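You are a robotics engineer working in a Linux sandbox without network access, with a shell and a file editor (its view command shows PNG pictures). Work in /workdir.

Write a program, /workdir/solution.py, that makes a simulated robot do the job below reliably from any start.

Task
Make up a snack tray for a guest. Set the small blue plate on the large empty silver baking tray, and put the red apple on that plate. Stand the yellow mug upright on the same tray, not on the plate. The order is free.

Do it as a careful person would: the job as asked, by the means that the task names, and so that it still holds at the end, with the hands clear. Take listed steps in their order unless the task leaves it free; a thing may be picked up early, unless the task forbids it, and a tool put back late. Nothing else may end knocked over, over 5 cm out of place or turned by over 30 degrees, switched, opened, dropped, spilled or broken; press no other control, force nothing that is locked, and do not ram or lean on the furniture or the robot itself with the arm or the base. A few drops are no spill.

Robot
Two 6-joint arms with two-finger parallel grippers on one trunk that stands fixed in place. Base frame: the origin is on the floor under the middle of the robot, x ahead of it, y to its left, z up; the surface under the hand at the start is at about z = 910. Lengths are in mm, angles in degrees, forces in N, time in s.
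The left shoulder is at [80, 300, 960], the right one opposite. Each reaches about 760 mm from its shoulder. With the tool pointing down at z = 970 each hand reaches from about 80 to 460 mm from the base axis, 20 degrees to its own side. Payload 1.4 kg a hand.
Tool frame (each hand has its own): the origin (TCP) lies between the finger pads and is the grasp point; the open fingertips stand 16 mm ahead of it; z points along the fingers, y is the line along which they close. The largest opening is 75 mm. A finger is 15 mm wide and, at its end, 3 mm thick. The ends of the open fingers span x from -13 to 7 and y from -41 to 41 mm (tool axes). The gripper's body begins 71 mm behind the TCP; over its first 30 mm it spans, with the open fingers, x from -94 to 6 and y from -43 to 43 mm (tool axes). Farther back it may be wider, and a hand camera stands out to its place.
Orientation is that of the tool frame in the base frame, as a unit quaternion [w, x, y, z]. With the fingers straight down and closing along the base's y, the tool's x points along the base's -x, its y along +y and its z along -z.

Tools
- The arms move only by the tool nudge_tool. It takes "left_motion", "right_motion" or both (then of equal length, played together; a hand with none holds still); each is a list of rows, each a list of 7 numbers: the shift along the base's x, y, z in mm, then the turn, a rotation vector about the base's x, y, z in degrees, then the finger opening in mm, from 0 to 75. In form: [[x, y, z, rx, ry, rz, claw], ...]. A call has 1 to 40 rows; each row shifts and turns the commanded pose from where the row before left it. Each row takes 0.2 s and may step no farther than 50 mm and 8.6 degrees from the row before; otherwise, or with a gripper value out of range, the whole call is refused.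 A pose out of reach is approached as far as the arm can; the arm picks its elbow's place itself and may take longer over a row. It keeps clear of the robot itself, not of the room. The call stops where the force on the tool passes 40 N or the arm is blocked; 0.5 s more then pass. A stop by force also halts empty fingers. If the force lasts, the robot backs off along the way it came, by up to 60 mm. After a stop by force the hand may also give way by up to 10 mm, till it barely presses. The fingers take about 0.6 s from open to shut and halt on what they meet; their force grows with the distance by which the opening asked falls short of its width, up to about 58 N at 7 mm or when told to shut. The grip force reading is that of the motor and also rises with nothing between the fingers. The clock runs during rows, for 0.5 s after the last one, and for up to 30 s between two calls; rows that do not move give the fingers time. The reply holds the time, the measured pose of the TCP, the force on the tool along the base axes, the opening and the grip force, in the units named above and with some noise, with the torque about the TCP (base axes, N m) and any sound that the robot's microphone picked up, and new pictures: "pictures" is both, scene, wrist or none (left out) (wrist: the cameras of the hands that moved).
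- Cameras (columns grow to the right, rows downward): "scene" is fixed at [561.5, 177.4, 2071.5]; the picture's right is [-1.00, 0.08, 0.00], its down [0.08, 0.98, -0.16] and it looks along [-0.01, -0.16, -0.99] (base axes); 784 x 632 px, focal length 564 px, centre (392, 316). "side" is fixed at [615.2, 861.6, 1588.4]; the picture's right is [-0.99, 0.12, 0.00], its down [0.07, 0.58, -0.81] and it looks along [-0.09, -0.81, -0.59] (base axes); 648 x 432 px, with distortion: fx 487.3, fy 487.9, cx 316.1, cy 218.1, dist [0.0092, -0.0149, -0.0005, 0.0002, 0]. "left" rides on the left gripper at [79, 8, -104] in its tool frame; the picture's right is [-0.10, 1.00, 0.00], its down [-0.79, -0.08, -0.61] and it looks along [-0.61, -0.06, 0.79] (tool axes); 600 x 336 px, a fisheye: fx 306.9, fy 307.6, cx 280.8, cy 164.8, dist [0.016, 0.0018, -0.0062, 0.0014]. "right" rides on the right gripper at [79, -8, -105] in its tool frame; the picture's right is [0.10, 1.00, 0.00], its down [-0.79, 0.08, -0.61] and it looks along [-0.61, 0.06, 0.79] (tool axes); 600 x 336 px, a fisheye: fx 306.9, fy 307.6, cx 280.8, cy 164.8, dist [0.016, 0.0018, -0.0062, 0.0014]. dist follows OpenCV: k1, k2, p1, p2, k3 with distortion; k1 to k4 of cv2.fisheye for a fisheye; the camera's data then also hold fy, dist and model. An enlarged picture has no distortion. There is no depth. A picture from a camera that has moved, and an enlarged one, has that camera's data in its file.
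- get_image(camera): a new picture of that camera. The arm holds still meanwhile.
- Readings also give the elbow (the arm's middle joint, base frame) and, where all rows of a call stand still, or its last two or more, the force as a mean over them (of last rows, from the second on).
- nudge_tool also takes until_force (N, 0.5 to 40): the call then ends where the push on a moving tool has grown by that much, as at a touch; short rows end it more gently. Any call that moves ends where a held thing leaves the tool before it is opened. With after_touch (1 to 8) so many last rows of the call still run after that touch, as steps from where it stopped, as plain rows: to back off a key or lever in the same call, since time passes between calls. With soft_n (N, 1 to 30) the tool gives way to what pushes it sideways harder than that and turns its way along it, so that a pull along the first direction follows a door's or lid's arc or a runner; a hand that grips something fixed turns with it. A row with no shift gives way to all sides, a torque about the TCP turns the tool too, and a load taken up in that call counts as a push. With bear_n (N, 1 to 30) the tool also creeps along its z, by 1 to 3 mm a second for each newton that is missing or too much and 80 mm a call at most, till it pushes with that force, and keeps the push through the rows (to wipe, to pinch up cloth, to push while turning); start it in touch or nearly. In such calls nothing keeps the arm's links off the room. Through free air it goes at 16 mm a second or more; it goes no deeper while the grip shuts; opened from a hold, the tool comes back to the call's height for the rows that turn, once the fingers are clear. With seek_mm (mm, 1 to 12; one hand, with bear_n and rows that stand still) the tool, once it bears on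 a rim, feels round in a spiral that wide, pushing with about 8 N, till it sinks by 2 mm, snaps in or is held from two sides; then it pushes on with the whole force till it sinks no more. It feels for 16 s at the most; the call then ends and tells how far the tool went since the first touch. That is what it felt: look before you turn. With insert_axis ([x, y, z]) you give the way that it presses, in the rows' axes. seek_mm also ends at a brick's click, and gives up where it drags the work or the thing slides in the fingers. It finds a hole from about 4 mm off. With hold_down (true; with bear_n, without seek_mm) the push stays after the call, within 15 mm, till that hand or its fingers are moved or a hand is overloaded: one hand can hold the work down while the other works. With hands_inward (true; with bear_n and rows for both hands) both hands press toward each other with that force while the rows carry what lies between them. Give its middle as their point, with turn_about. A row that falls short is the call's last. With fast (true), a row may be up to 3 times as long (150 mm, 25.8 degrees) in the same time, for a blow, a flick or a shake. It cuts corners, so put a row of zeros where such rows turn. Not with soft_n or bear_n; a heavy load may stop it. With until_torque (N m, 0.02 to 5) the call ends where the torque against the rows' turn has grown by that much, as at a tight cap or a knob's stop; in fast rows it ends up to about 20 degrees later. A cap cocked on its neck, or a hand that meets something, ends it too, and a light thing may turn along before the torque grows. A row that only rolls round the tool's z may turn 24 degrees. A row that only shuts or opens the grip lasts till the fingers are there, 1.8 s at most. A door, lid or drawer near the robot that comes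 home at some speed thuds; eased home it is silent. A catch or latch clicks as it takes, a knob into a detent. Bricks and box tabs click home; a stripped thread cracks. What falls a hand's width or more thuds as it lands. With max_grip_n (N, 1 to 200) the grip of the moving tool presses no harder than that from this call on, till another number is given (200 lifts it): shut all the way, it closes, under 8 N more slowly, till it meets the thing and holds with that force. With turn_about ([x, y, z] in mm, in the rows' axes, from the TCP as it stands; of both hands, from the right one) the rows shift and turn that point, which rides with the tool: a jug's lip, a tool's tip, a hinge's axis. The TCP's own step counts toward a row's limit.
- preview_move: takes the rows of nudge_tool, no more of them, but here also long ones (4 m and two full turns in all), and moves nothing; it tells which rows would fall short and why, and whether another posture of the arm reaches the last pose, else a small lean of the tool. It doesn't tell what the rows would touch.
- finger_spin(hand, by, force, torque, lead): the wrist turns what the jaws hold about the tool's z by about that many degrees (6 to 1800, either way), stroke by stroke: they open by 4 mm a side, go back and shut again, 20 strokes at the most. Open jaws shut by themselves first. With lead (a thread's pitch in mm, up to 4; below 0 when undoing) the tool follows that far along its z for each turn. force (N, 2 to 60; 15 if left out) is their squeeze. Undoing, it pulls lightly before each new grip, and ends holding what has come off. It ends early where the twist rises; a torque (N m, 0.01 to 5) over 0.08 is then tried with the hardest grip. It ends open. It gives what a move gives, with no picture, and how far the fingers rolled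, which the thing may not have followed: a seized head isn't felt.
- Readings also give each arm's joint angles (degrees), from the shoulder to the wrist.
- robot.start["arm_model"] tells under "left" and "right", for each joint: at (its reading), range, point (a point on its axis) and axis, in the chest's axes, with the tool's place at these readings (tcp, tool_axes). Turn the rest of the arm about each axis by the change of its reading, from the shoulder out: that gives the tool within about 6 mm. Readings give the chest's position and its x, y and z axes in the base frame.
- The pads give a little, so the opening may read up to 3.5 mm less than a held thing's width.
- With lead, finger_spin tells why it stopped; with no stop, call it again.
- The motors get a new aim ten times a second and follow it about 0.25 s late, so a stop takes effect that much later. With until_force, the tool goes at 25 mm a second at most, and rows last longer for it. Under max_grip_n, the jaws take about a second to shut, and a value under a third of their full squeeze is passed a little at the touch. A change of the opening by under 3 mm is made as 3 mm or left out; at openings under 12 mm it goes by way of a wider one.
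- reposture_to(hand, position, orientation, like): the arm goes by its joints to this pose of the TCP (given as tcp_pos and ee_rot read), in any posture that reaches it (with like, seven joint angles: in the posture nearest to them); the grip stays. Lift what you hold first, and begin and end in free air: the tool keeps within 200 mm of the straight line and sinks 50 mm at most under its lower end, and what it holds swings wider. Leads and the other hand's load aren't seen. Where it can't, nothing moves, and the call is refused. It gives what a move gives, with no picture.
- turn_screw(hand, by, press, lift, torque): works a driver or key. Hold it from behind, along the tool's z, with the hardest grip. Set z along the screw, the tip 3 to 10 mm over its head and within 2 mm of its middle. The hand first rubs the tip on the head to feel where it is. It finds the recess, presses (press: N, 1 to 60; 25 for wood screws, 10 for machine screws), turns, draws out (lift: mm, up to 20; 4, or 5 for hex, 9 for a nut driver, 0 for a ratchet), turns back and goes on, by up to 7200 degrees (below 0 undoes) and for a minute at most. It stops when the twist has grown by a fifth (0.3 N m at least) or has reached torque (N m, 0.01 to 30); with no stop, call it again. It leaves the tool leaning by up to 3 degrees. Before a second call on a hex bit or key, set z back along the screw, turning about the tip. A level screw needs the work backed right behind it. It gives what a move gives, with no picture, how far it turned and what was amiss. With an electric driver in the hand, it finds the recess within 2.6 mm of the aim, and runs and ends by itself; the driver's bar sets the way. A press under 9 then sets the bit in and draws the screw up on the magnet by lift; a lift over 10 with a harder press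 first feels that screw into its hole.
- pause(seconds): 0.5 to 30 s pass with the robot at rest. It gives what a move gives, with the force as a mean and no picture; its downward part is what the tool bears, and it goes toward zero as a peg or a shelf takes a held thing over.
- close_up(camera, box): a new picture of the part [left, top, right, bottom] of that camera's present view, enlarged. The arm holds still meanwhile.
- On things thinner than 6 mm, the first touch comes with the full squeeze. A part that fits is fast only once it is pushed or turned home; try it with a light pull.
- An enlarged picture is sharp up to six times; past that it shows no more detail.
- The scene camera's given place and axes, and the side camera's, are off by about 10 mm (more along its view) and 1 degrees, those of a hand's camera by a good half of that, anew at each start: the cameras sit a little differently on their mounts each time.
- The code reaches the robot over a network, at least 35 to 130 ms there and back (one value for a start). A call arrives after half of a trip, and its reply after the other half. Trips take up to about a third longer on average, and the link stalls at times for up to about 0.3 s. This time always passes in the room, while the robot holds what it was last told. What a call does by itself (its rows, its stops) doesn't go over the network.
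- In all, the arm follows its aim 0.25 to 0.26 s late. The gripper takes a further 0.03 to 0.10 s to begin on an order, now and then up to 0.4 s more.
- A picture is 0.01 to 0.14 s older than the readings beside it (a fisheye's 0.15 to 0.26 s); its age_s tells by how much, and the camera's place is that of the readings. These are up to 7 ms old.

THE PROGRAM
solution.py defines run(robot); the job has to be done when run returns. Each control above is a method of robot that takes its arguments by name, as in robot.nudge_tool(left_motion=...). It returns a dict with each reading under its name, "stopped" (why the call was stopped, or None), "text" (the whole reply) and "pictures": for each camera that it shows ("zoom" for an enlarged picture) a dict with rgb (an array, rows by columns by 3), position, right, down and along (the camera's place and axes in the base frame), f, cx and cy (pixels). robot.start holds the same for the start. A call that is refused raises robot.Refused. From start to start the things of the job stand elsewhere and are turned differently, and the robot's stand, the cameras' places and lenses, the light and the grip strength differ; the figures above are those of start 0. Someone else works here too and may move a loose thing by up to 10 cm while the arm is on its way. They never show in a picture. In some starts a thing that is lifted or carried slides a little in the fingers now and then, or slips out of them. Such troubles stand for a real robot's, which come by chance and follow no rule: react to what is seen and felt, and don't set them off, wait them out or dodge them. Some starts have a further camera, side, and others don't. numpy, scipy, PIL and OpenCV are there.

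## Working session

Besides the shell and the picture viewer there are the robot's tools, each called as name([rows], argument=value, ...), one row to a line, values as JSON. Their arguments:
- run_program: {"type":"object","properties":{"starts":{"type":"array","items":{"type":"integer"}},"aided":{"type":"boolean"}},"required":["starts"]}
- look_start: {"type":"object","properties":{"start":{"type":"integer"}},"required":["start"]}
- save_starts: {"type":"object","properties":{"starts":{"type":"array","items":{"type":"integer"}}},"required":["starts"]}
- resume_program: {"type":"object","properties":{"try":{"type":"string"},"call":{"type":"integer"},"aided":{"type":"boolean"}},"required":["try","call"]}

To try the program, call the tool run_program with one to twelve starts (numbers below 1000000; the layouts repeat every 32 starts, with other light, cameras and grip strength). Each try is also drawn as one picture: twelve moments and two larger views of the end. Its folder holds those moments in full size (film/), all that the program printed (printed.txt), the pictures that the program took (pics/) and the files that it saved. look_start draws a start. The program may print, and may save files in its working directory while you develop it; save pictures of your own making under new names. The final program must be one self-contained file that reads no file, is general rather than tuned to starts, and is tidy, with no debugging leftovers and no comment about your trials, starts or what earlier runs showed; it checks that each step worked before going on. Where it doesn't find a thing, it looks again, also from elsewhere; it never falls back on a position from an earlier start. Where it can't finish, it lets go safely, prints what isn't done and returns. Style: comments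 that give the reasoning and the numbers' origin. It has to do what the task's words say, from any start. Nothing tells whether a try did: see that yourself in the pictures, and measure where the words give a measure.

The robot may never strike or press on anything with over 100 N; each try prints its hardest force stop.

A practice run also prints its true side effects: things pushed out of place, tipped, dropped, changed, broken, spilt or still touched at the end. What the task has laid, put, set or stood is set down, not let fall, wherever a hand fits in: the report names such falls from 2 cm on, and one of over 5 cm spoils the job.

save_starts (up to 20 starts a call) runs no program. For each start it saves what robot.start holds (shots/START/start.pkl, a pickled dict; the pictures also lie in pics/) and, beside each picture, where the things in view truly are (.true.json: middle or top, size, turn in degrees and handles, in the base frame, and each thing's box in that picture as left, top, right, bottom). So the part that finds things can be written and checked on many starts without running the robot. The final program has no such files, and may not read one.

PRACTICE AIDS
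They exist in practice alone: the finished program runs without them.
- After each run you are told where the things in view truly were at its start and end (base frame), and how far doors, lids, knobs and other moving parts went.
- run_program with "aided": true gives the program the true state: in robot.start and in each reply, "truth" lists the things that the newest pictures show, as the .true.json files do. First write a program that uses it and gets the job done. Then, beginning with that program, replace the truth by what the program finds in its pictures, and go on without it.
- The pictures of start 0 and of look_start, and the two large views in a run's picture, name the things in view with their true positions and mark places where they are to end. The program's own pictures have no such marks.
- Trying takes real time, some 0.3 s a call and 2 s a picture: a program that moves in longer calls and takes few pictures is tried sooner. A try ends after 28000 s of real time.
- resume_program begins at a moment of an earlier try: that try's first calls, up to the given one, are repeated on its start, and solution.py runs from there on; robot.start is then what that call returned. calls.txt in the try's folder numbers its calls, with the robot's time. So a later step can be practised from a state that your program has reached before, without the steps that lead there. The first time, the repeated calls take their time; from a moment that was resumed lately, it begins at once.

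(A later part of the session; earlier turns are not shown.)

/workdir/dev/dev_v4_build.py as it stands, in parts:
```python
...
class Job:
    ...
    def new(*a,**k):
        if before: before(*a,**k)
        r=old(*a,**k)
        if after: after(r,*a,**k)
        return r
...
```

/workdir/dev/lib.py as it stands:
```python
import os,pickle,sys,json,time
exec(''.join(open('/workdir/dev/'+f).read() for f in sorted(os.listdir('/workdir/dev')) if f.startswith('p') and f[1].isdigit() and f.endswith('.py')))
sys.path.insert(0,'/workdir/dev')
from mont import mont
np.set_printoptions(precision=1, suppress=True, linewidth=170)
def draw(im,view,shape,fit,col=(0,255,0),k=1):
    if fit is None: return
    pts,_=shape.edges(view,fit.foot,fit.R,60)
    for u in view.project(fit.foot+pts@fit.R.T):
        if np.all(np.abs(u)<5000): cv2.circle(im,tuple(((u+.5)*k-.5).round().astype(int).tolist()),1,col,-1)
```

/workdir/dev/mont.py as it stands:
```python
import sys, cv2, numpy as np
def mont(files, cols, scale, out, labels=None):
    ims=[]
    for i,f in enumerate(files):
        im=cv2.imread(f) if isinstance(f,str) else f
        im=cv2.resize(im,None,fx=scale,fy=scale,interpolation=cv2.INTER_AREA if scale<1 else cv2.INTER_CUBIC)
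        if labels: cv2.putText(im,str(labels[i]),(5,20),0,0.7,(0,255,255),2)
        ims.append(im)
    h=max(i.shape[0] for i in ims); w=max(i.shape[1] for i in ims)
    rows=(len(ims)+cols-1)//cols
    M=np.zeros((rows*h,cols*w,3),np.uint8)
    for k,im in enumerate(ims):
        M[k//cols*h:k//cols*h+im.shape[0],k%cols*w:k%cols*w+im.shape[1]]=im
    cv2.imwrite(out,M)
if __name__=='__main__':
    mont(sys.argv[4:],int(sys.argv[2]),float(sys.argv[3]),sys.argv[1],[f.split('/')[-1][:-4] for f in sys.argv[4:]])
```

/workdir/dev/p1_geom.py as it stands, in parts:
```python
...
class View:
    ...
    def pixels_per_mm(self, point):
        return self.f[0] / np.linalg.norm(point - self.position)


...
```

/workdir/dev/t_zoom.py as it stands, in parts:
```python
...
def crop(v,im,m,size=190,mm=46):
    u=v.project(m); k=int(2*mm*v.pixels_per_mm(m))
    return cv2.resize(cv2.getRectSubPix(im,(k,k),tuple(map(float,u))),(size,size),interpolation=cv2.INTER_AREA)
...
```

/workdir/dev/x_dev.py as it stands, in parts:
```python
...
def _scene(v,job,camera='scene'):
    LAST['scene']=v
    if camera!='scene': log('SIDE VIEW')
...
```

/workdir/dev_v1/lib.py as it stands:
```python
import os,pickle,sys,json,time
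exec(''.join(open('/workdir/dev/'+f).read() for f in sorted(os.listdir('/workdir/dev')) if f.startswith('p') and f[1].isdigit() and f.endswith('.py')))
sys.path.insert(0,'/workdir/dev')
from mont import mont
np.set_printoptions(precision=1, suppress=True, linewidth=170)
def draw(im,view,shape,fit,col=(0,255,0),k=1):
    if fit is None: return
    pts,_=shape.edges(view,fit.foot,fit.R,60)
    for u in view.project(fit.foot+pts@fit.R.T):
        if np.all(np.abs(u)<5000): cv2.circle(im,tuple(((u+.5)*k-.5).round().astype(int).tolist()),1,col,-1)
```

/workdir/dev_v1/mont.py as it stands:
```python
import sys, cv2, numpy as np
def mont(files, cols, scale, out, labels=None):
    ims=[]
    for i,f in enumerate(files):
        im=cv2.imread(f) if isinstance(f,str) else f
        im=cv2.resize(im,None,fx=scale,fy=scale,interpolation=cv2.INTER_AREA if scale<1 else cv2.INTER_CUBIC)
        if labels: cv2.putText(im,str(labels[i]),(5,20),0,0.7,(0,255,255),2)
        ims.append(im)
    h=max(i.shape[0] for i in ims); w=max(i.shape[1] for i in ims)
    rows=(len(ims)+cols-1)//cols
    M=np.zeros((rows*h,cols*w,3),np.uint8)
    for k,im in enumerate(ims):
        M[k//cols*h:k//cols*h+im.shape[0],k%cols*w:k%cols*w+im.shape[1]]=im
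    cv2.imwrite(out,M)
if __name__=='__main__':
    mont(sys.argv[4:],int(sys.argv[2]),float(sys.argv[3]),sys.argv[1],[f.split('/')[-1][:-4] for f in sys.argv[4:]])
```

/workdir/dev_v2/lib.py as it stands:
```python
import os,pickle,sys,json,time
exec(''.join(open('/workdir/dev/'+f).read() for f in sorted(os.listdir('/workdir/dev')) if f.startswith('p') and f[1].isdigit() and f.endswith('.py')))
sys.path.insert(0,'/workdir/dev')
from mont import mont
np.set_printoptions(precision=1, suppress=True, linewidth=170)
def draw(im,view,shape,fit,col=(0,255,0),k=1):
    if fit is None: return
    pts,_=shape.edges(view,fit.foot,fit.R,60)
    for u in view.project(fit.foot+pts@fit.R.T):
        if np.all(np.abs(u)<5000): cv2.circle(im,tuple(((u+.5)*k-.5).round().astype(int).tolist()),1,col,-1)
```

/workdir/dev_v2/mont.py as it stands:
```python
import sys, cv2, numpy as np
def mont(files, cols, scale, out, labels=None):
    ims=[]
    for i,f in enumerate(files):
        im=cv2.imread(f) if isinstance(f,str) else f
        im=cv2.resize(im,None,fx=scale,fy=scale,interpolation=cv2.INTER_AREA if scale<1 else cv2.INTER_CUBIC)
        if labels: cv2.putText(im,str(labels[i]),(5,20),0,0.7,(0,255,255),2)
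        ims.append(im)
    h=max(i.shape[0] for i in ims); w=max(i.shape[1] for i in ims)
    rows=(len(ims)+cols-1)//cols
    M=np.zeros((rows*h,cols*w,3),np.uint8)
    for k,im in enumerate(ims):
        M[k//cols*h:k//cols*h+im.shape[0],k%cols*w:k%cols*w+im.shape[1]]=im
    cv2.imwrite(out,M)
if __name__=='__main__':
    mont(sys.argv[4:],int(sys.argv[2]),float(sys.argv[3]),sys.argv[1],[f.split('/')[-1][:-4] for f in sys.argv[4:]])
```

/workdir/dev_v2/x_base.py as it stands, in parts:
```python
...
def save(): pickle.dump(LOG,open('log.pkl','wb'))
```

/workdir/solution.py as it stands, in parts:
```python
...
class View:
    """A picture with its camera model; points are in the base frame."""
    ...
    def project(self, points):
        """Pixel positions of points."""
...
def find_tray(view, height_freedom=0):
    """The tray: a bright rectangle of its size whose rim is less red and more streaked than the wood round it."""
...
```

View /workdir/runs/052_start509/film.png

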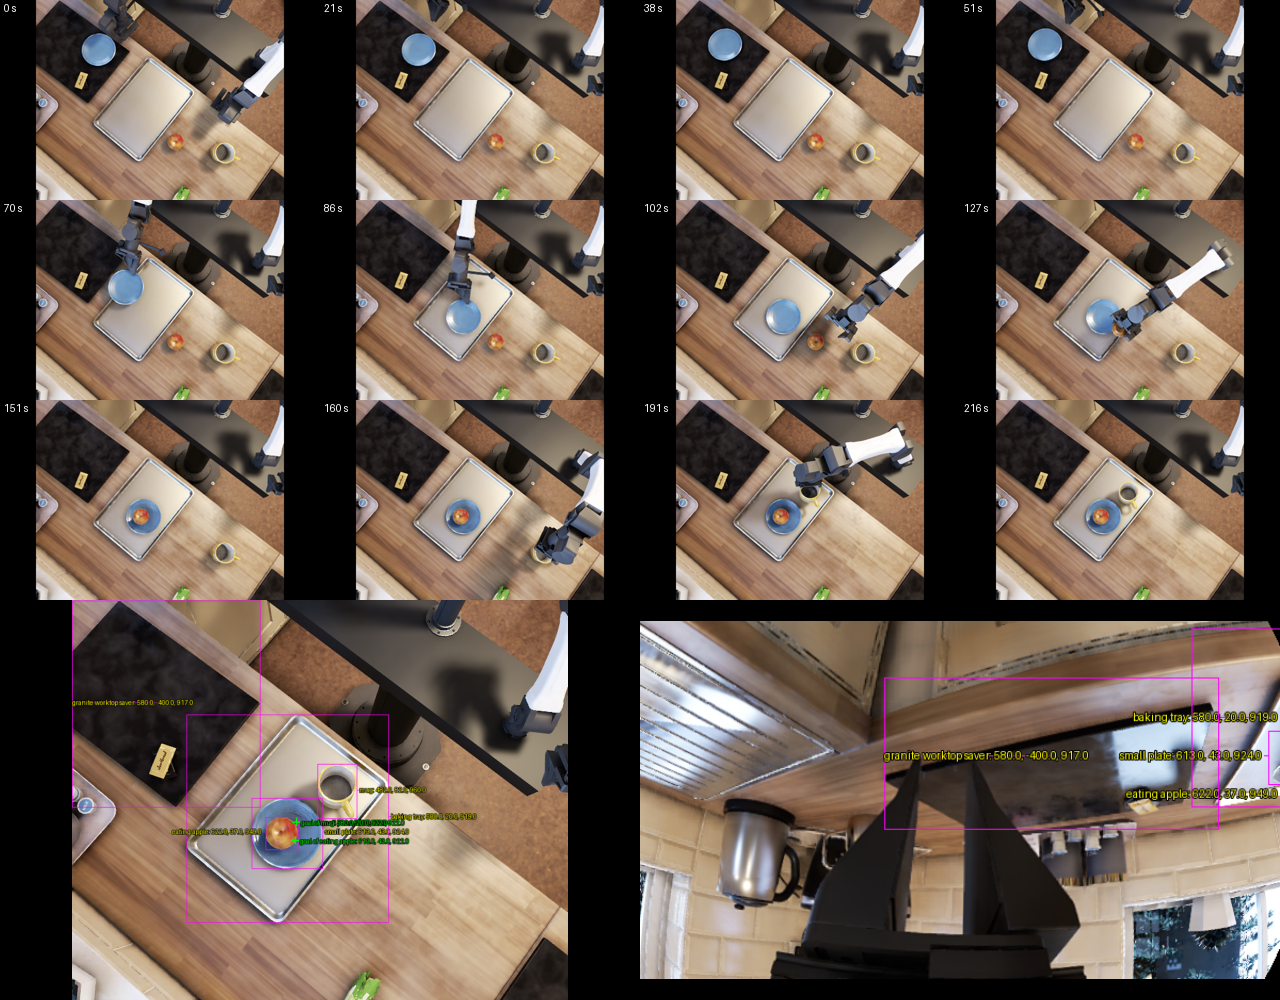

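run_program(starts=[514,515,516,517,518,519,520,522,523,524,525,528])

```text
start 514: the program ran to its end; ended at 328 s after 222 calls; force stops 0; side effects: none; picture: runs/053_start514/film.png
truly, at the start (base frame, mm): small plate middle [571.0, -424.0, 934.0], turned -117.0 degrees; baking tray middle [580.0, 20.0, 919.0], turned -180.0 degrees; eating apple middle [713.0, 282.0, 940.0], turned 2.0 degrees; mug middle [458.0, 321.0, 956.0], turned -90.0 degrees; granite worktop saver middle [580.0, -400.0, 917.0], turned -178.0 degrees; crockery cupboard left door middle [394.0, 262.0, 498.0], turned to 0.0 degrees (shut 0.0, open 100.0); sink cupboard left door middle [132.0, -612.0, 498.0], turned to 0.0 degrees (shut 0.0, open 84.0)
truly, at the end (base frame, mm): small plate middle [604.0, 44.0, 924.0], turned -95.0 degrees; baking tray middle [580.0, 20.0, 919.0], turned -180.0 degrees; eating apple middle [611.0, 43.0, 949.0], turned -30.0 degrees; mug middle [462.0, -42.0, 960.0], turned -126.0 degrees; granite worktop saver middle [580.0, -400.0, 917.0], turned -178.0 degrees
truly, parts that move: crockery cupboard left door turns from 0 (shut) to 100 (open) degrees: 0 at the start, 0 to 0 on the way, 0 at the end; sink cupboard left door turns from 0 (shut) to 84 (open) degrees: 0 at the start, 0 to 0 on the way, 0 at the end
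Looking again: the right arm stopped: stopped in row 8 (right hand): the held thing left the tool; the commanded pose is now the measured one
Looking again: the mug has slid to the fingertips
Looking again: the left arm stopped: stopped in row 3 (left hand): the held thing left the tool; the commanded pose is now the measured one
The snack tray is made up.

start 515: the program ran to its end; ended at 306 s after 201 calls; force stops 0; side effects: none; picture: runs/053_start515/film.png
truly, at the start (base frame, mm): small plate middle [511.0, -333.0, 934.0], turned 89.0 degrees; baking tray middle [544.0, 107.0, 919.0], turned -167.0 degrees; eating apple middle [642.0, 465.0, 940.0], turned -62.0 degrees; mug middle [433.0, 380.0, 956.0], turned -133.0 degrees; granite worktop saver middle [580.0, -300.0, 917.0], turned -178.0 degrees; crockery cupboard left door middle [394.0, 362.0, 498.0], turned to 0.0 degrees (shut 0.0, open 100.0); teapot lid middle [628.0, -695.0, 1037.0], turned -180.0 degrees; teapot middle [622.0, -698.0, 969.0], turned -152.0 degrees
truly, at the end (base frame, mm): small plate middle [621.0, 152.0, 924.0], turned 113.0 degrees; baking tray middle [544.0, 107.0, 919.0], turned -167.0 degrees; eating apple middle [624.0, 151.0, 949.0], turned -51.0 degrees; mug middle [441.0, 69.0, 960.0], turned -176.0 degrees; granite worktop saver middle [580.0, -300.0, 917.0], turned -178.0 degrees
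truly, parts that move: crockery cupboard left door turns from 0 (shut) to 100 (open) degrees: 0 at the start, 0 to 0 on the way, 0 at the end
Looking again: the left arm stopped: stopped in row 8 (left hand): the held thing left the tool; the commanded pose is now the measured one
The snack tray is made up.

start 516: the program ran to its end; ended at 216 s after 144 calls; force stops 0; side effects: none; picture: runs/053_start516/film.png
truly, at the start (base frame, mm): small plate middle [580.0, -427.0, 934.0], turned -141.0 degrees; baking tray middle [565.0, 60.0, 919.0], turned -1.0 degrees; eating apple middle [668.0, 354.0, 940.0], turned 100.0 degrees; mug middle [554.0, 283.0, 956.0], turned 85.0 degrees; granite worktop saver middle [580.0, -400.0, 917.0], turned -178.0 degrees; wrapped biscuit middle [663.0, -268.0, 937.0], turned -160.0 degrees; wrapped biscuit middle [665.0, -265.0, 928.0], turned -120.0 degrees; crockery cupboard left door middle [394.0, 262.0, 498.0], turned to 0.0 degrees (shut 0.0, open 100.0); crockery cupboard right door middle [394.0, -254.0, 498.0], turned to 0.0 degrees (shut 0.0, open 88.0)
truly, at the end (base frame, mm): small plate middle [606.0, 88.0, 924.0], turned -78.0 degrees; baking tray middle [565.0, 60.0, 919.0], turned -1.0 degrees; eating apple middle [618.0, 83.0, 949.0], turned 74.0 degrees; mug middle [475.0, 47.0, 960.0], turned 57.0 degrees; granite worktop saver middle [580.0, -400.0, 917.0], turned -178.0 degrees
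truly, parts that move: crockery cupboard left door turns from 0 (shut) to 100 (open) degrees: 0 at the start, 0 to 0 on the way, 0 at the end; crockery cupboard right door turns from 0 (shut) to 88 (open) degrees: 0 at the start, 0 to 0 on the way, 0 at the end
The snack tray is made up.

start 517: the program ran to its end; ended at 246 s after 159 calls; force stops 0; side effects: none; picture: runs/053_start517/film.png
truly, at the start (base frame, mm): small plate middle [514.0, -345.0, 934.0], turned -165.0 degrees; baking tray middle [574.0, 45.0, 919.0], turned -93.0 degrees; eating apple middle [637.0, 393.0, 940.0], turned -114.0 degrees; mug middle [507.0, 353.0, 956.0], turned 150.0 degrees; granite worktop saver middle [580.0, -400.0, 917.0], turned -178.0 degrees; crockery cupboard left door middle [394.0, 262.0, 498.0], turned to 0.0 degrees (shut 0.0, open 100.0); sink cupboard left door middle [132.0, -612.0, 498.0], turned to 0.0 degrees (shut 0.0, open 84.0); wrapped biscuit middle [663.0, -268.0, 937.0], turned -160.0 degrees; wrapped biscuit middle [665.0, -265.0, 928.0], turned -120.0 degrees
truly, at the end (base frame, mm): small plate middle [604.0, 130.0, 924.0], turned -122.0 degrees; baking tray middle [574.0, 45.0, 919.0], turned -93.0 degrees; eating apple middle [605.0, 126.0, 949.0], turned -137.0 degrees; mug middle [513.0, 22.0, 960.0], turned 108.0 degrees; granite worktop saver middle [580.0, -400.0, 917.0], turned -178.0 degrees
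truly, parts that move: crockery cupboard left door turns from 0 (shut) to 100 (open) degrees: 0 at the start, 0 to 0 on the way, 0 at the end; sink cupboard left door turns from 0 (shut) to 84 (open) degrees: 0 at the start, 0 to 0 on the way, 0 at the end
Looking again: the left arm stopped: stopped in row 7 (left hand): the held thing left the tool; the commanded pose is now the measured one
The snack tray is made up.

start 518: the program ran to its end; ended at 233 s after 163 calls; force stops 0; side effects: none; picture: runs/053_start518/film.png
truly, at the start (base frame, mm): small plate middle [479.0, -501.0, 934.0], turned 8.0 degrees; baking tray middle [538.0, 1.0, 919.0], turned 2.0 degrees; eating apple middle [688.0, 198.0, 940.0], turned -167.0 degrees; mug middle [392.0, 253.0, 956.0], turned -22.0 degrees; granite worktop saver middle [530.0, -450.0, 917.0], turned -178.0 degrees; wrapped biscuit middle [613.0, -318.0, 937.0], turned -160.0 degrees; wrapped biscuit middle [615.0, -315.0, 928.0], turned -120.0 degrees; lettuce heart middle [728.0, 320.0, 933.0], turned -180.0 degrees
truly, at the end (base frame, mm): small plate middle [590.0, 19.0, 924.0], turned 68.0 degrees; baking tray middle [538.0, 1.0, 919.0], turned 2.0 degrees; eating apple middle [597.0, 17.0, 949.0], turned 175.0 degrees; mug middle [445.0, 26.0, 960.0], turned -48.0 degrees; granite worktop saver middle [530.0, -450.0, 917.0], turned -178.0 degrees; wrapped biscuit middle [613.0, -318.0, 937.0], turned -160.0 degrees; wrapped biscuit middle [615.0, -315.0, 928.0], turned -120.0 degrees
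Looking again: the mug has slid to the fingertips
The snack tray is made up.

start 519: the program ran to its end; ended at 221 s after 148 calls; force stops 0; side effects: none; picture: runs/053_start519/film.png
truly, at the start (base frame, mm): small plate middle [509.0, -349.0, 934.0], turned -64.0 degrees; baking tray middle [520.0, 65.0, 919.0], turned 12.0 degrees; eating apple middle [642.0, 406.0, 940.0], turned -149.0 degrees; mug middle [513.0, 437.0, 956.0], turned 143.0 degrees; granite worktop saver middle [580.0, -350.0, 917.0], turned -178.0 degrees; crockery cupboard left door middle [394.0, 312.0, 498.0], turned to 0.0 degrees (shut 0.0, open 100.0); sink cupboard left door middle [132.0, -562.0, 498.0], turned to 0.0 degrees (shut 0.0, open 84.0)
truly, at the end (base frame, mm): small plate middle [576.0, 90.0, 924.0], turned -19.0 degrees; baking tray middle [520.0, 65.0, 919.0], turned 12.0 degrees; eating apple middle [585.0, 90.0, 949.0], turned 159.0 degrees; mug middle [427.0, 62.0, 960.0], turned 113.0 degrees; granite worktop saver middle [580.0, -350.0, 917.0], turned -178.0 degrees
truly, parts that move: crockery cupboard left door turns from 0 (shut) to 100 (open) degrees: 0 at the start, 0 to 0 on the way, 0 at the end; sink cupboard left door turns from 0 (shut) to 84 (open) degrees: 0 at the start, 0 to 0 on the way, 0 at the end
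The snack tray is made up.

start 520: the program ran to its end; ended at 212 s after 143 calls; force stops 0; side effects: none; picture: runs/053_start520/film.png
truly, at the start (base frame, mm): small plate middle [499.0, -373.0, 934.0], turned -134.0 degrees; baking tray middle [574.0, 77.0, 919.0], turned 165.0 degrees; eating apple middle [679.0, 328.0, 940.0], turned -127.0 degrees; mug middle [485.0, 386.0, 956.0], turned -80.0 degrees; granite worktop saver middle [530.0, -350.0, 917.0], turned -178.0 degrees; teapot lid middle [578.0, -745.0, 1037.0], turned -180.0 degrees
truly, at the end (base frame, mm): small plate middle [609.0, 96.0, 924.0], turned -89.0 degrees; baking tray middle [574.0, 77.0, 919.0], turned 165.0 degrees; eating apple middle [620.0, 94.0, 949.0], turned -153.0 degrees; mug middle [443.0, 65.0, 960.0], turned -132.0 degrees; granite worktop saver middle [530.0, -350.0, 917.0], turned -178.0 degrees
Looking again: the mug is not seen where it was
The snack tray is made up.

start 522: the program ran to its end; ended at 273 s after 176 calls; force stops 0; side effects: none; picture: runs/053_start522/film.png
truly, at the start (base frame, mm): small plate middle [496.0, -320.0, 934.0], turned 11.0 degrees; baking tray middle [544.0, 122.0, 919.0], turned 107.0 degrees; eating apple middle [616.0, 427.0, 940.0], turned 18.0 degrees; mug middle [441.0, 440.0, 956.0], turned 125.0 degrees; granite worktop saver middle [580.0, -350.0, 917.0], turned -178.0 degrees; wrapped biscuit middle [663.0, -218.0, 937.0], turned -160.0 degrees; wrapped biscuit middle [665.0, -215.0, 928.0], turned -120.0 degrees; crockery cupboard left door middle [394.0, 312.0, 498.0], turned to 0.0 degrees (shut 0.0, open 100.0); crockery cupboard right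 door middle [394.0, -204.0, 498.0], turned to 0.0 degrees (shut 0.0, open 88.0)
truly, at the end (base frame, mm): small plate middle [545.0, 204.0, 924.0], turned 59.0 degrees; baking tray middle [544.0, 122.0, 919.0], turned 107.0 degrees; eating apple middle [550.0, 204.0, 949.0], turned -10.0 degrees; mug middle [511.0, 69.0, 960.0], turned 46.0 degrees; granite worktop saver middle [580.0, -350.0, 917.0], turned -178.0 degrees
truly, parts that move: crockery cupboard left door turns from 0 (shut) to 100 (open) degrees: 0 at the start, 0 to 0 on the way, 0 at the end; crockery cupboard right door turns from 0 (shut) to 88 (open) degrees: 0 at the start, 0 to 0 on the way, 0 at the end
Looking again: the mug is not seen where it was
Looking again: the left arm stopped: stopped in row 4 (left hand): the held thing left the tool; the commanded pose is now the measured one
The snack tray is made up.

start 523: the program ran to its end; ended at 241 s after 152 calls; force stops 0; side effects: none; picture: runs/053_start523/film.png
truly, at the start (base frame, mm): small plate middle [543.0, -421.0, 934.0], turned 26.0 degrees; baking tray middle [595.0, 27.0, 919.0], turned 17.0 degrees; eating apple middle [671.0, 269.0, 940.0], turned 10.0 degrees; mug middle [468.0, 435.0, 956.0], turned 177.0 degrees; granite worktop saver middle [580.0, -400.0, 917.0], turned -178.0 degrees; crockery cupboard left door middle [394.0, 262.0, 498.0], turned to 0.0 degrees (shut 0.0, open 100.0); sink cupboard left door middle [132.0, -612.0, 498.0], turned to 0.0 degrees (shut 0.0, open 84.0)
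truly, at the end (base frame, mm): small plate middle [630.0, 61.0, 924.0], turned 73.0 degrees; baking tray middle [595.0, 27.0, 919.0], turned 17.0 degrees; eating apple middle [631.0, 56.0, 949.0], turned -3.0 degrees; mug middle [458.0, 50.0, 960.0], turned 141.0 degrees; granite worktop saver middle [580.0, -400.0, 917.0], turned -178.0 degrees
truly, parts that move: crockery cupboard left door turns from 0 (shut) to 100 (open) degrees: 0 at the start, 0 to 0 on the way, 0 at the end; sink cupboard left door turns from 0 (shut) to 84 (open) degrees: 0 at the start, 0 to 0 on the way, 0 at the end; pan cupboard drawer slides from 0 (shut) to 400 (open) mm: 0 at the start, 0 to 0 on the way, 0 at the end
Looking again: the apple is not seen where it was
The snack tray is made up.

start 524: the program ran to its end; ended at 242 s after 152 calls; force stops 0; side effects: none; picture: runs/053_start524/film.png
truly, at the start (base frame, mm): small plate middle [529.0, -363.0, 934.0], turned 81.0 degrees; baking tray middle [629.0, 81.0, 919.0], turned 9.0 degrees; eating apple middle [617.0, 411.0, 940.0], turned 145.0 degrees; mug middle [472.0, 463.0, 956.0], turned 133.0 degrees; granite worktop saver middle [530.0, -350.0, 917.0], turned -178.0 degrees; teapot lid middle [578.0, -745.0, 1037.0], turned -180.0 degrees; lettuce heart middle [728.0, 420.0, 933.0], turned -180.0 degrees
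truly, at the end (base frame, mm): small plate middle [649.0, 110.0, 924.0], turned 115.0 degrees; baking tray middle [629.0, 81.0, 919.0], turned 9.0 degrees; eating apple middle [645.0, 116.0, 949.0], turned 108.0 degrees; mug middle [524.0, 60.0, 960.0], turned 82.0 degrees; granite worktop saver middle [530.0, -350.0, 917.0], turned -178.0 degrees
Looking again: the mug is not seen where it was
The snack tray is made up.

start 525: the program ran to its end; ended at 234 s after 150 calls; force stops 0; side effects: none; picture: runs/053_start525/film.png
truly, at the start (base frame, mm): small plate middle [498.0, -395.0, 934.0], turned -9.0 degrees; baking tray middle [568.0, 14.0, 919.0], turned -163.0 degrees; eating apple middle [622.0, 392.0, 940.0], turned -2.0 degrees; mug middle [442.0, 417.0, 956.0], turned 67.0 degrees; granite worktop saver middle [580.0, -400.0, 917.0], turned -178.0 degrees; crockery cupboard left door middle [394.0, 262.0, 498.0], turned to 0.0 degrees (shut 0.0, open 100.0); sink cupboard left door middle [132.0, -612.0, 498.0], turned to 0.0 degrees (shut 0.0, open 84.0); wrapped biscuit middle [663.0, -268.0, 937.0], turned -160.0 degrees
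truly, at the end (base frame, mm): small plate middle [603.0, 51.0, 924.0], turned 33.0 degrees; baking tray middle [568.0, 14.0, 919.0], turned -163.0 degrees; eating apple middle [612.0, 45.0, 949.0], turned -57.0 degrees; mug middle [474.0, 16.0, 960.0], turned -11.0 degrees; granite worktop saver middle [580.0, -400.0, 917.0], turned -178.0 degrees
truly, parts that move: crockery cupboard left door turns from 0 (shut) to 100 (open) degrees: 0 at the start, 0 to 0 on the way, 0 at the end; sink cupboard left door turns from 0 (shut) to 84 (open) degrees: 0 at the start, 0 to 0 on the way, 0 at the end
Looking again: the plate is not seen where it was
The snack tray is made up.

start 528: the program ran to its end; ended at 208 s after 140 calls; force stops 0; side effects: none; picture: runs/053_start528/film.png
truly, at the start (base frame, mm): small plate middle [490.0, -401.0, 934.0], turned -5.0 degrees; baking tray middle [596.0, -121.0, 919.0], turned -178.0 degrees; eating apple middle [731.0, 139.0, 940.0], turned -58.0 degrees; mug middle [433.0, 325.0, 956.0], turned 134.0 degrees; granite worktop saver middle [580.0, -500.0, 917.0], turned -178.0 degrees; crockery cupboard left door middle [394.0, 162.0, 498.0], turned to 0.0 degrees (shut 0.0, open 100.0); sink cupboard left door middle [132.0, -712.0, 498.0], turned to 0.0 degrees (shut 0.0, open 84.0); wrapped biscuit middle [663.0, -368.0, 937.0], turned -160.0 degrees; wrapped biscuit middle [665.0, -365.0, 928.0], turned -120.0 degrees
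truly, at the end (base frame, mm): small plate middle [622.0, -95.0, 924.0], turned 28.0 degrees; baking tray middle [596.0, -121.0, 919.0], turned -178.0 degrees; eating apple middle [621.0, -88.0, 949.0], turned -60.0 degrees; mug middle [476.0, -51.0, 960.0], turned 139.0 degrees; granite worktop saver middle [580.0, -500.0, 917.0], turned -178.0 degrees
truly, parts that move: crockery cupboard left door turns from 0 (shut) to 100 (open) degrees: 0 at the start, 0 to 0 on the way, 0 at the end; sink cupboard left door turns from 0 (shut) to 84 (open) degrees: 0 at the start, 0 to 0 on the way, 0 at the end; crockery cupboard right door turns from 0 (shut) to 88 (open) degrees: 0 at the start, 0 to 0 on the way, 0 at the end
The snack tray is made up.
```

```bash
cd /workdir
python3 - <<'E'
import numpy as np, glob, os, re
from PIL import Image, ImageDraw
E={514:((604,44),(580,20,180),(611,43),(462,-42)),515:((621,152),(544,107,-167),(624,151),(441,69)),
516:((606,88),(565,60,-1),(618,83),(475,47)),517:((604,130),(574,45,-93),(605,126),(513,22)),
518:((590,19),(538,1,2),(597,17),(445,26)),519:((576,90),(520,65,12),(585,90),(427,62)),
520:((609,96),(574,77,165),(620,94),(443,65)),522:((545,204),(544,122,107),(550,204),(511,69)),
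523:((630,61),(595,27,17),(631,56),(458,50)),524:((649,110),(629,81,9),(645,116),(524,60)),
525:((603,51),(568,14,-163),(612,45),(474,16)),528:((622,-95),(596,-121,-178),(621,-88),(476,-51))}
for s,(p,t,a,m) in E.items():
    p,a,m=map(np.array,(p,a,m)); c,n=np.cos(np.radians(t[2])),np.sin(np.radians(t[2]))
    loc=lambda x: np.abs((x-t[:2])@np.array([[c,-n],[n,c]]))
    print(s,'plate',([195,135]-loc(p)).round(),'mug',([195,135]-loc(m)).round(),'apple',np.linalg.norm(a-p).round(),'mug-plate',np.linalg.norm(m-p).round())
E
cat > dev/t_ends.py <<'E'
exec(open('/workdir/dev/lib.py').read())
import glob
from PIL import Image, ImageDraw
def load(f):
    pic=json.load(open(f[:-4]+'.json')); pic['rgb']=np.array(Image.open(f).convert('RGB')); return View(pic)
D=sorted(glob.glob('/workdir/runs/05[23]_*')); W=250
out=Image.new('RGB',(6*W,4*W))
for k,d in enumerate(D):
    v=load(sorted(glob.glob(d+'/pics/*_scene.png'))[-1]); c=v.project(find_tray(v).foot).astype(int)
    im=Image.fromarray(v.rgb).crop((c[0]-130,c[1]-130,c[0]+130,c[1]+130)).resize((W,W),Image.LANCZOS)
    ImageDraw.Draw(im).text((4,4),d[-3:],fill=(255,255,0)); out.paste(im,(k%6*W,k//6*W))
out.save('/workdir/view/ends.png')
# the last hand picture before, and the first scene picture after, each loss
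import re
tiles=[]
for d in D:
    for l in open(d+'/calls.txt'):
        if 'left the tool' in l: print(d[-3:],l[:60].strip(),'...',l[-130:].strip())
E
python3 dev/t_ends.py; sed -n 1,3p runs/053_start515/calls.txt | cut -c1-220
```

```text
514 plate [171. 111.] mug [77. 73.] apple 7.0 mug-plate 166.0
515 plate [110. 108.] mug [ 86. 121.] apple 3.0 mug-plate 198.0
516 plate [154. 106.] mug [105. 120.] apple 13.0 mug-plate 137.0
517 plate [109. 109.] mug [169.  75.] apple 4.0 mug-plate 141.0
518 plate [142. 119.] mug [103. 107.] apple 7.0 mug-plate 145.0
519 plate [135. 122.] mug [103. 119.] apple 9.0 mug-plate 152.0
520 plate [166. 108.] mug [72. 90.] apple 11.0 mug-plate 169.0
522 plate [117. 110.] mug [154.  88.] apple 5.0 mug-plate 139.0
523 plate [152. 113.] mug [71. 73.] apple 5.0 mug-plate 172.0
524 plate [171. 109.] mug [ 88. 131.] apple 7.0 mug-plate 135.0
525 plate [151. 110.] mug [106. 106.] apple 11.0 mug-plate 134.0
528 plate [168. 110.] mug [78. 61.] apple 7.0 mug-plate 152.0
1 1.8 s nudge_tool
2 2.7 s nudge_tool
3 4.9 s nudge_tool
```

View /workdir/view/ends.png

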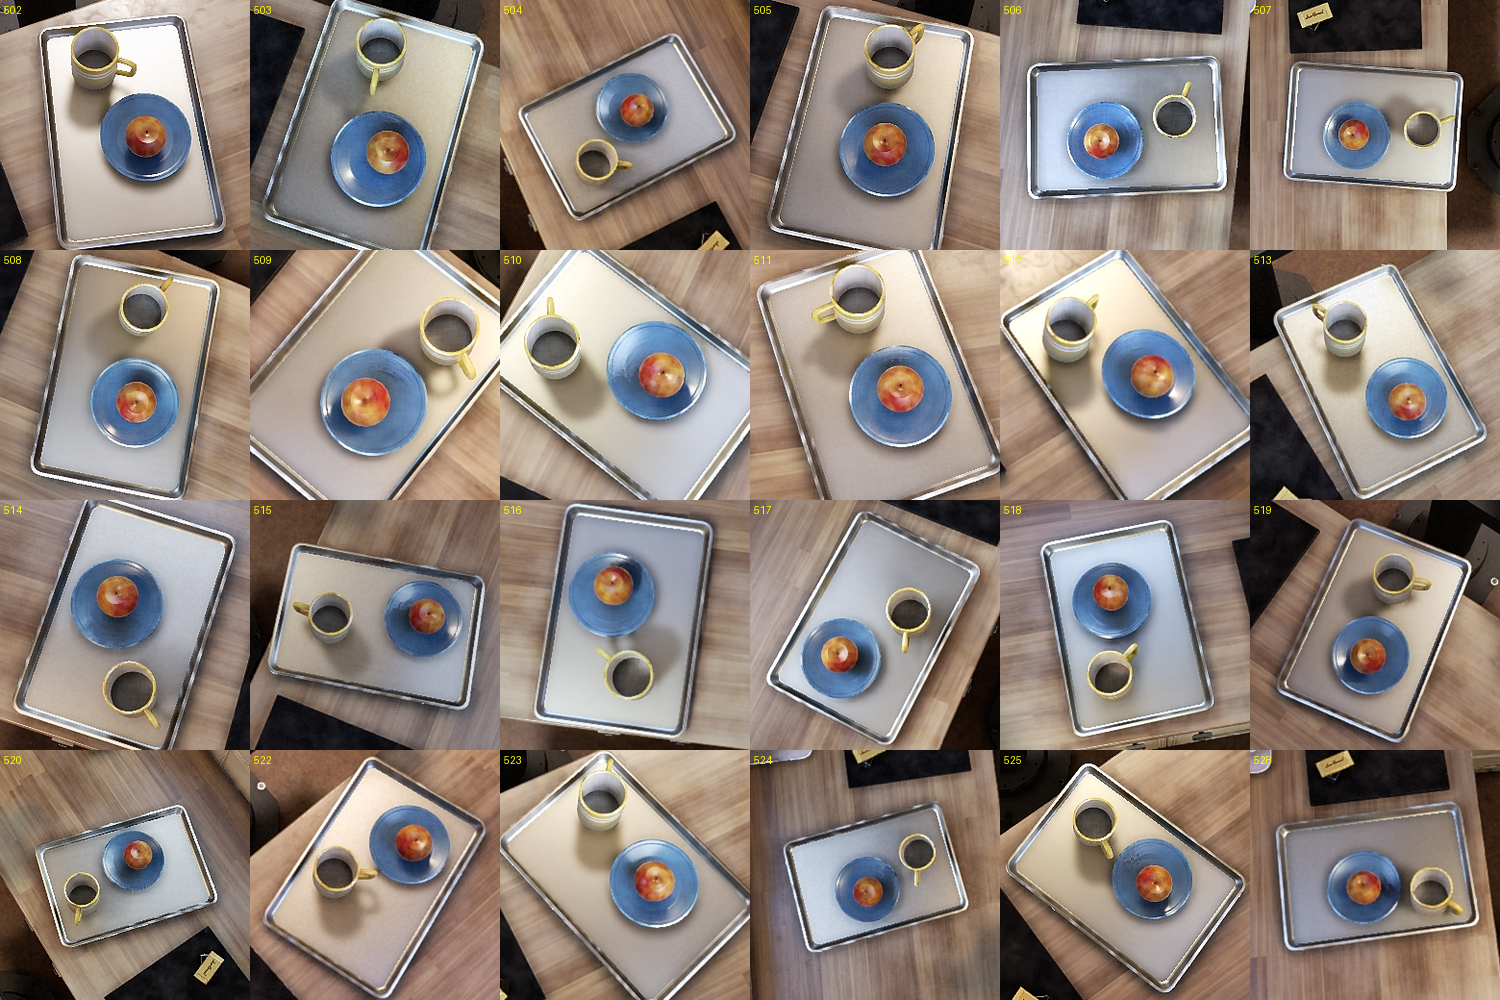

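```bash
cd /workdir; cat > dev/t_surveys.py <<'E'
exec(open('/workdir/dev/lib.py').read())
import glob
from PIL import Image, ImageDraw
def load(f):
    pic=json.load(open(f[:-4]+'.json')); pic['rgb']=np.array(Image.open(f).convert('RGB')); return View(pic)
S=sys.argv[1:]; W=230; rows=[]
for s in S:
    d=glob.glob(f'/workdir/runs/053_start{s}')[0]; F=sorted(glob.glob(d+'/pics/*.png')); row=[]
    for i,f in enumerate(F):
        if f.endswith('zoom.png'):
            g=[x for x in F[:i] if x.endswith('scene.png')][-1]; v=load(g)
            if not row: c=v.project(find_tray(v).foot+[0,60,0]).astype(int); h=int(470*v.pixels_per_mm(np.array([550,50,910.])))
            im=Image.fromarray(v.rgb).crop((c[0]-h,c[1]-h,c[0]+h,c[1]+h)).resize((W,W),Image.LANCZOS)
            z=Image.open(f).convert('RGB').resize((70,70),Image.LANCZOS); im.paste(z,(W-70,0))
            ImageDraw.Draw(im).text((4,4),f'{s}:{os.path.basename(g)[:3]}',fill=(255,255,0)); row.append(im)
    rows.append(row[:-1])
out=Image.new('RGB',(W*max(map(len,rows)),W*len(rows)))
for r,row in enumerate(rows):
    for k,im in enumerate(row): out.paste(im,(k*W,r*W))
out.save('/workdir/view/surveys.png')
E
python3 dev/t_surveys.py 514 515 517 522
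```

```text
(no output)
```

View /workdir/view/surveys.png

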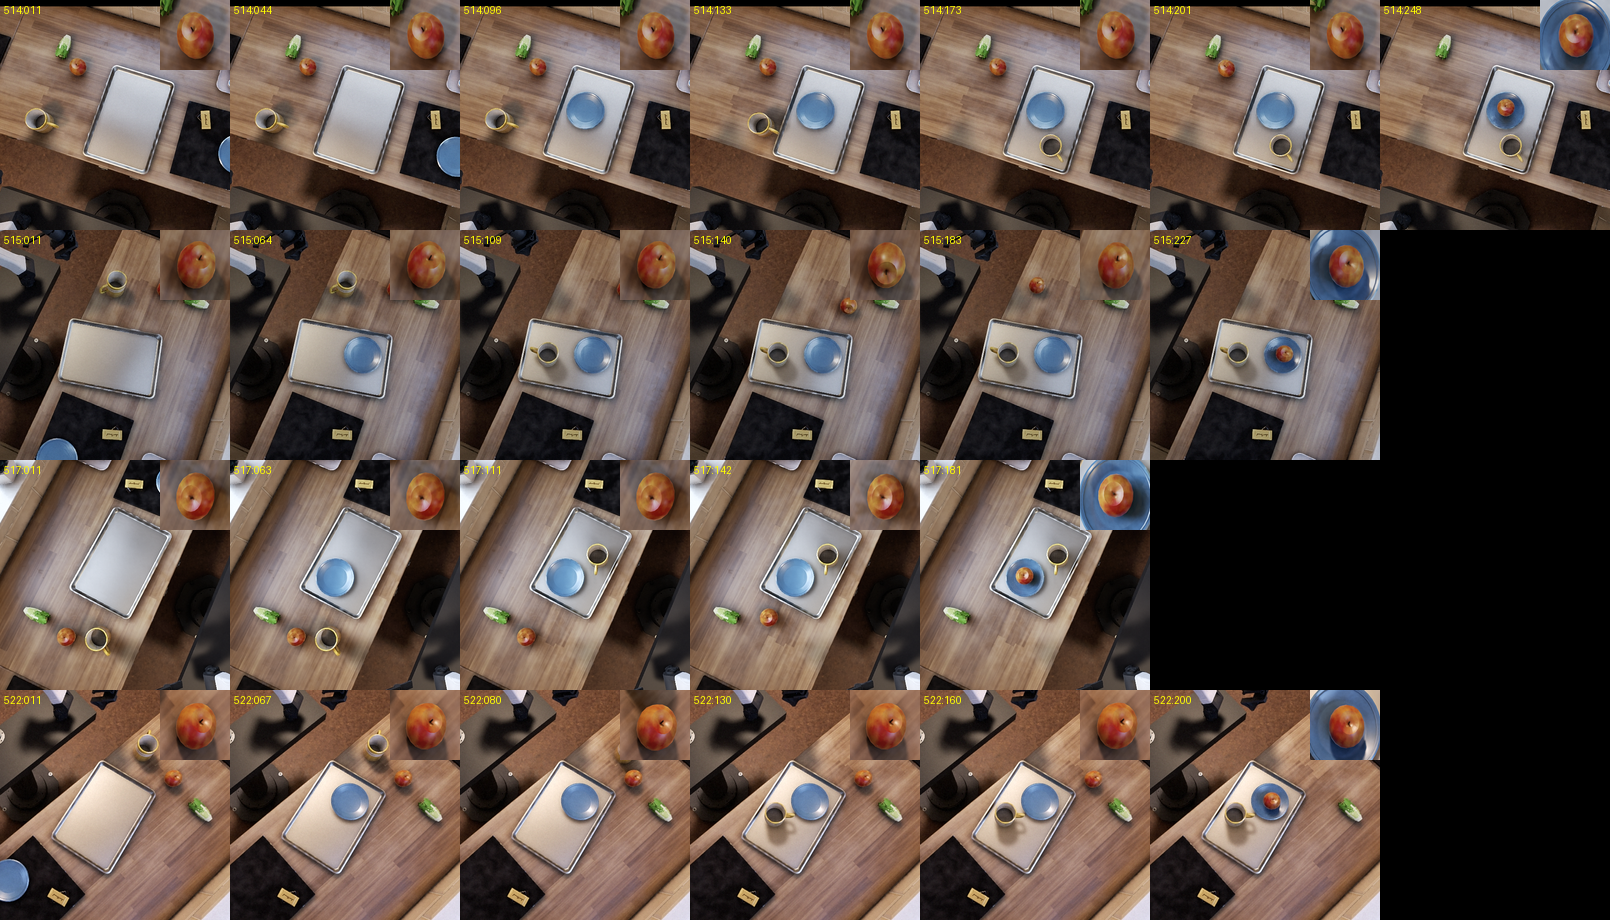

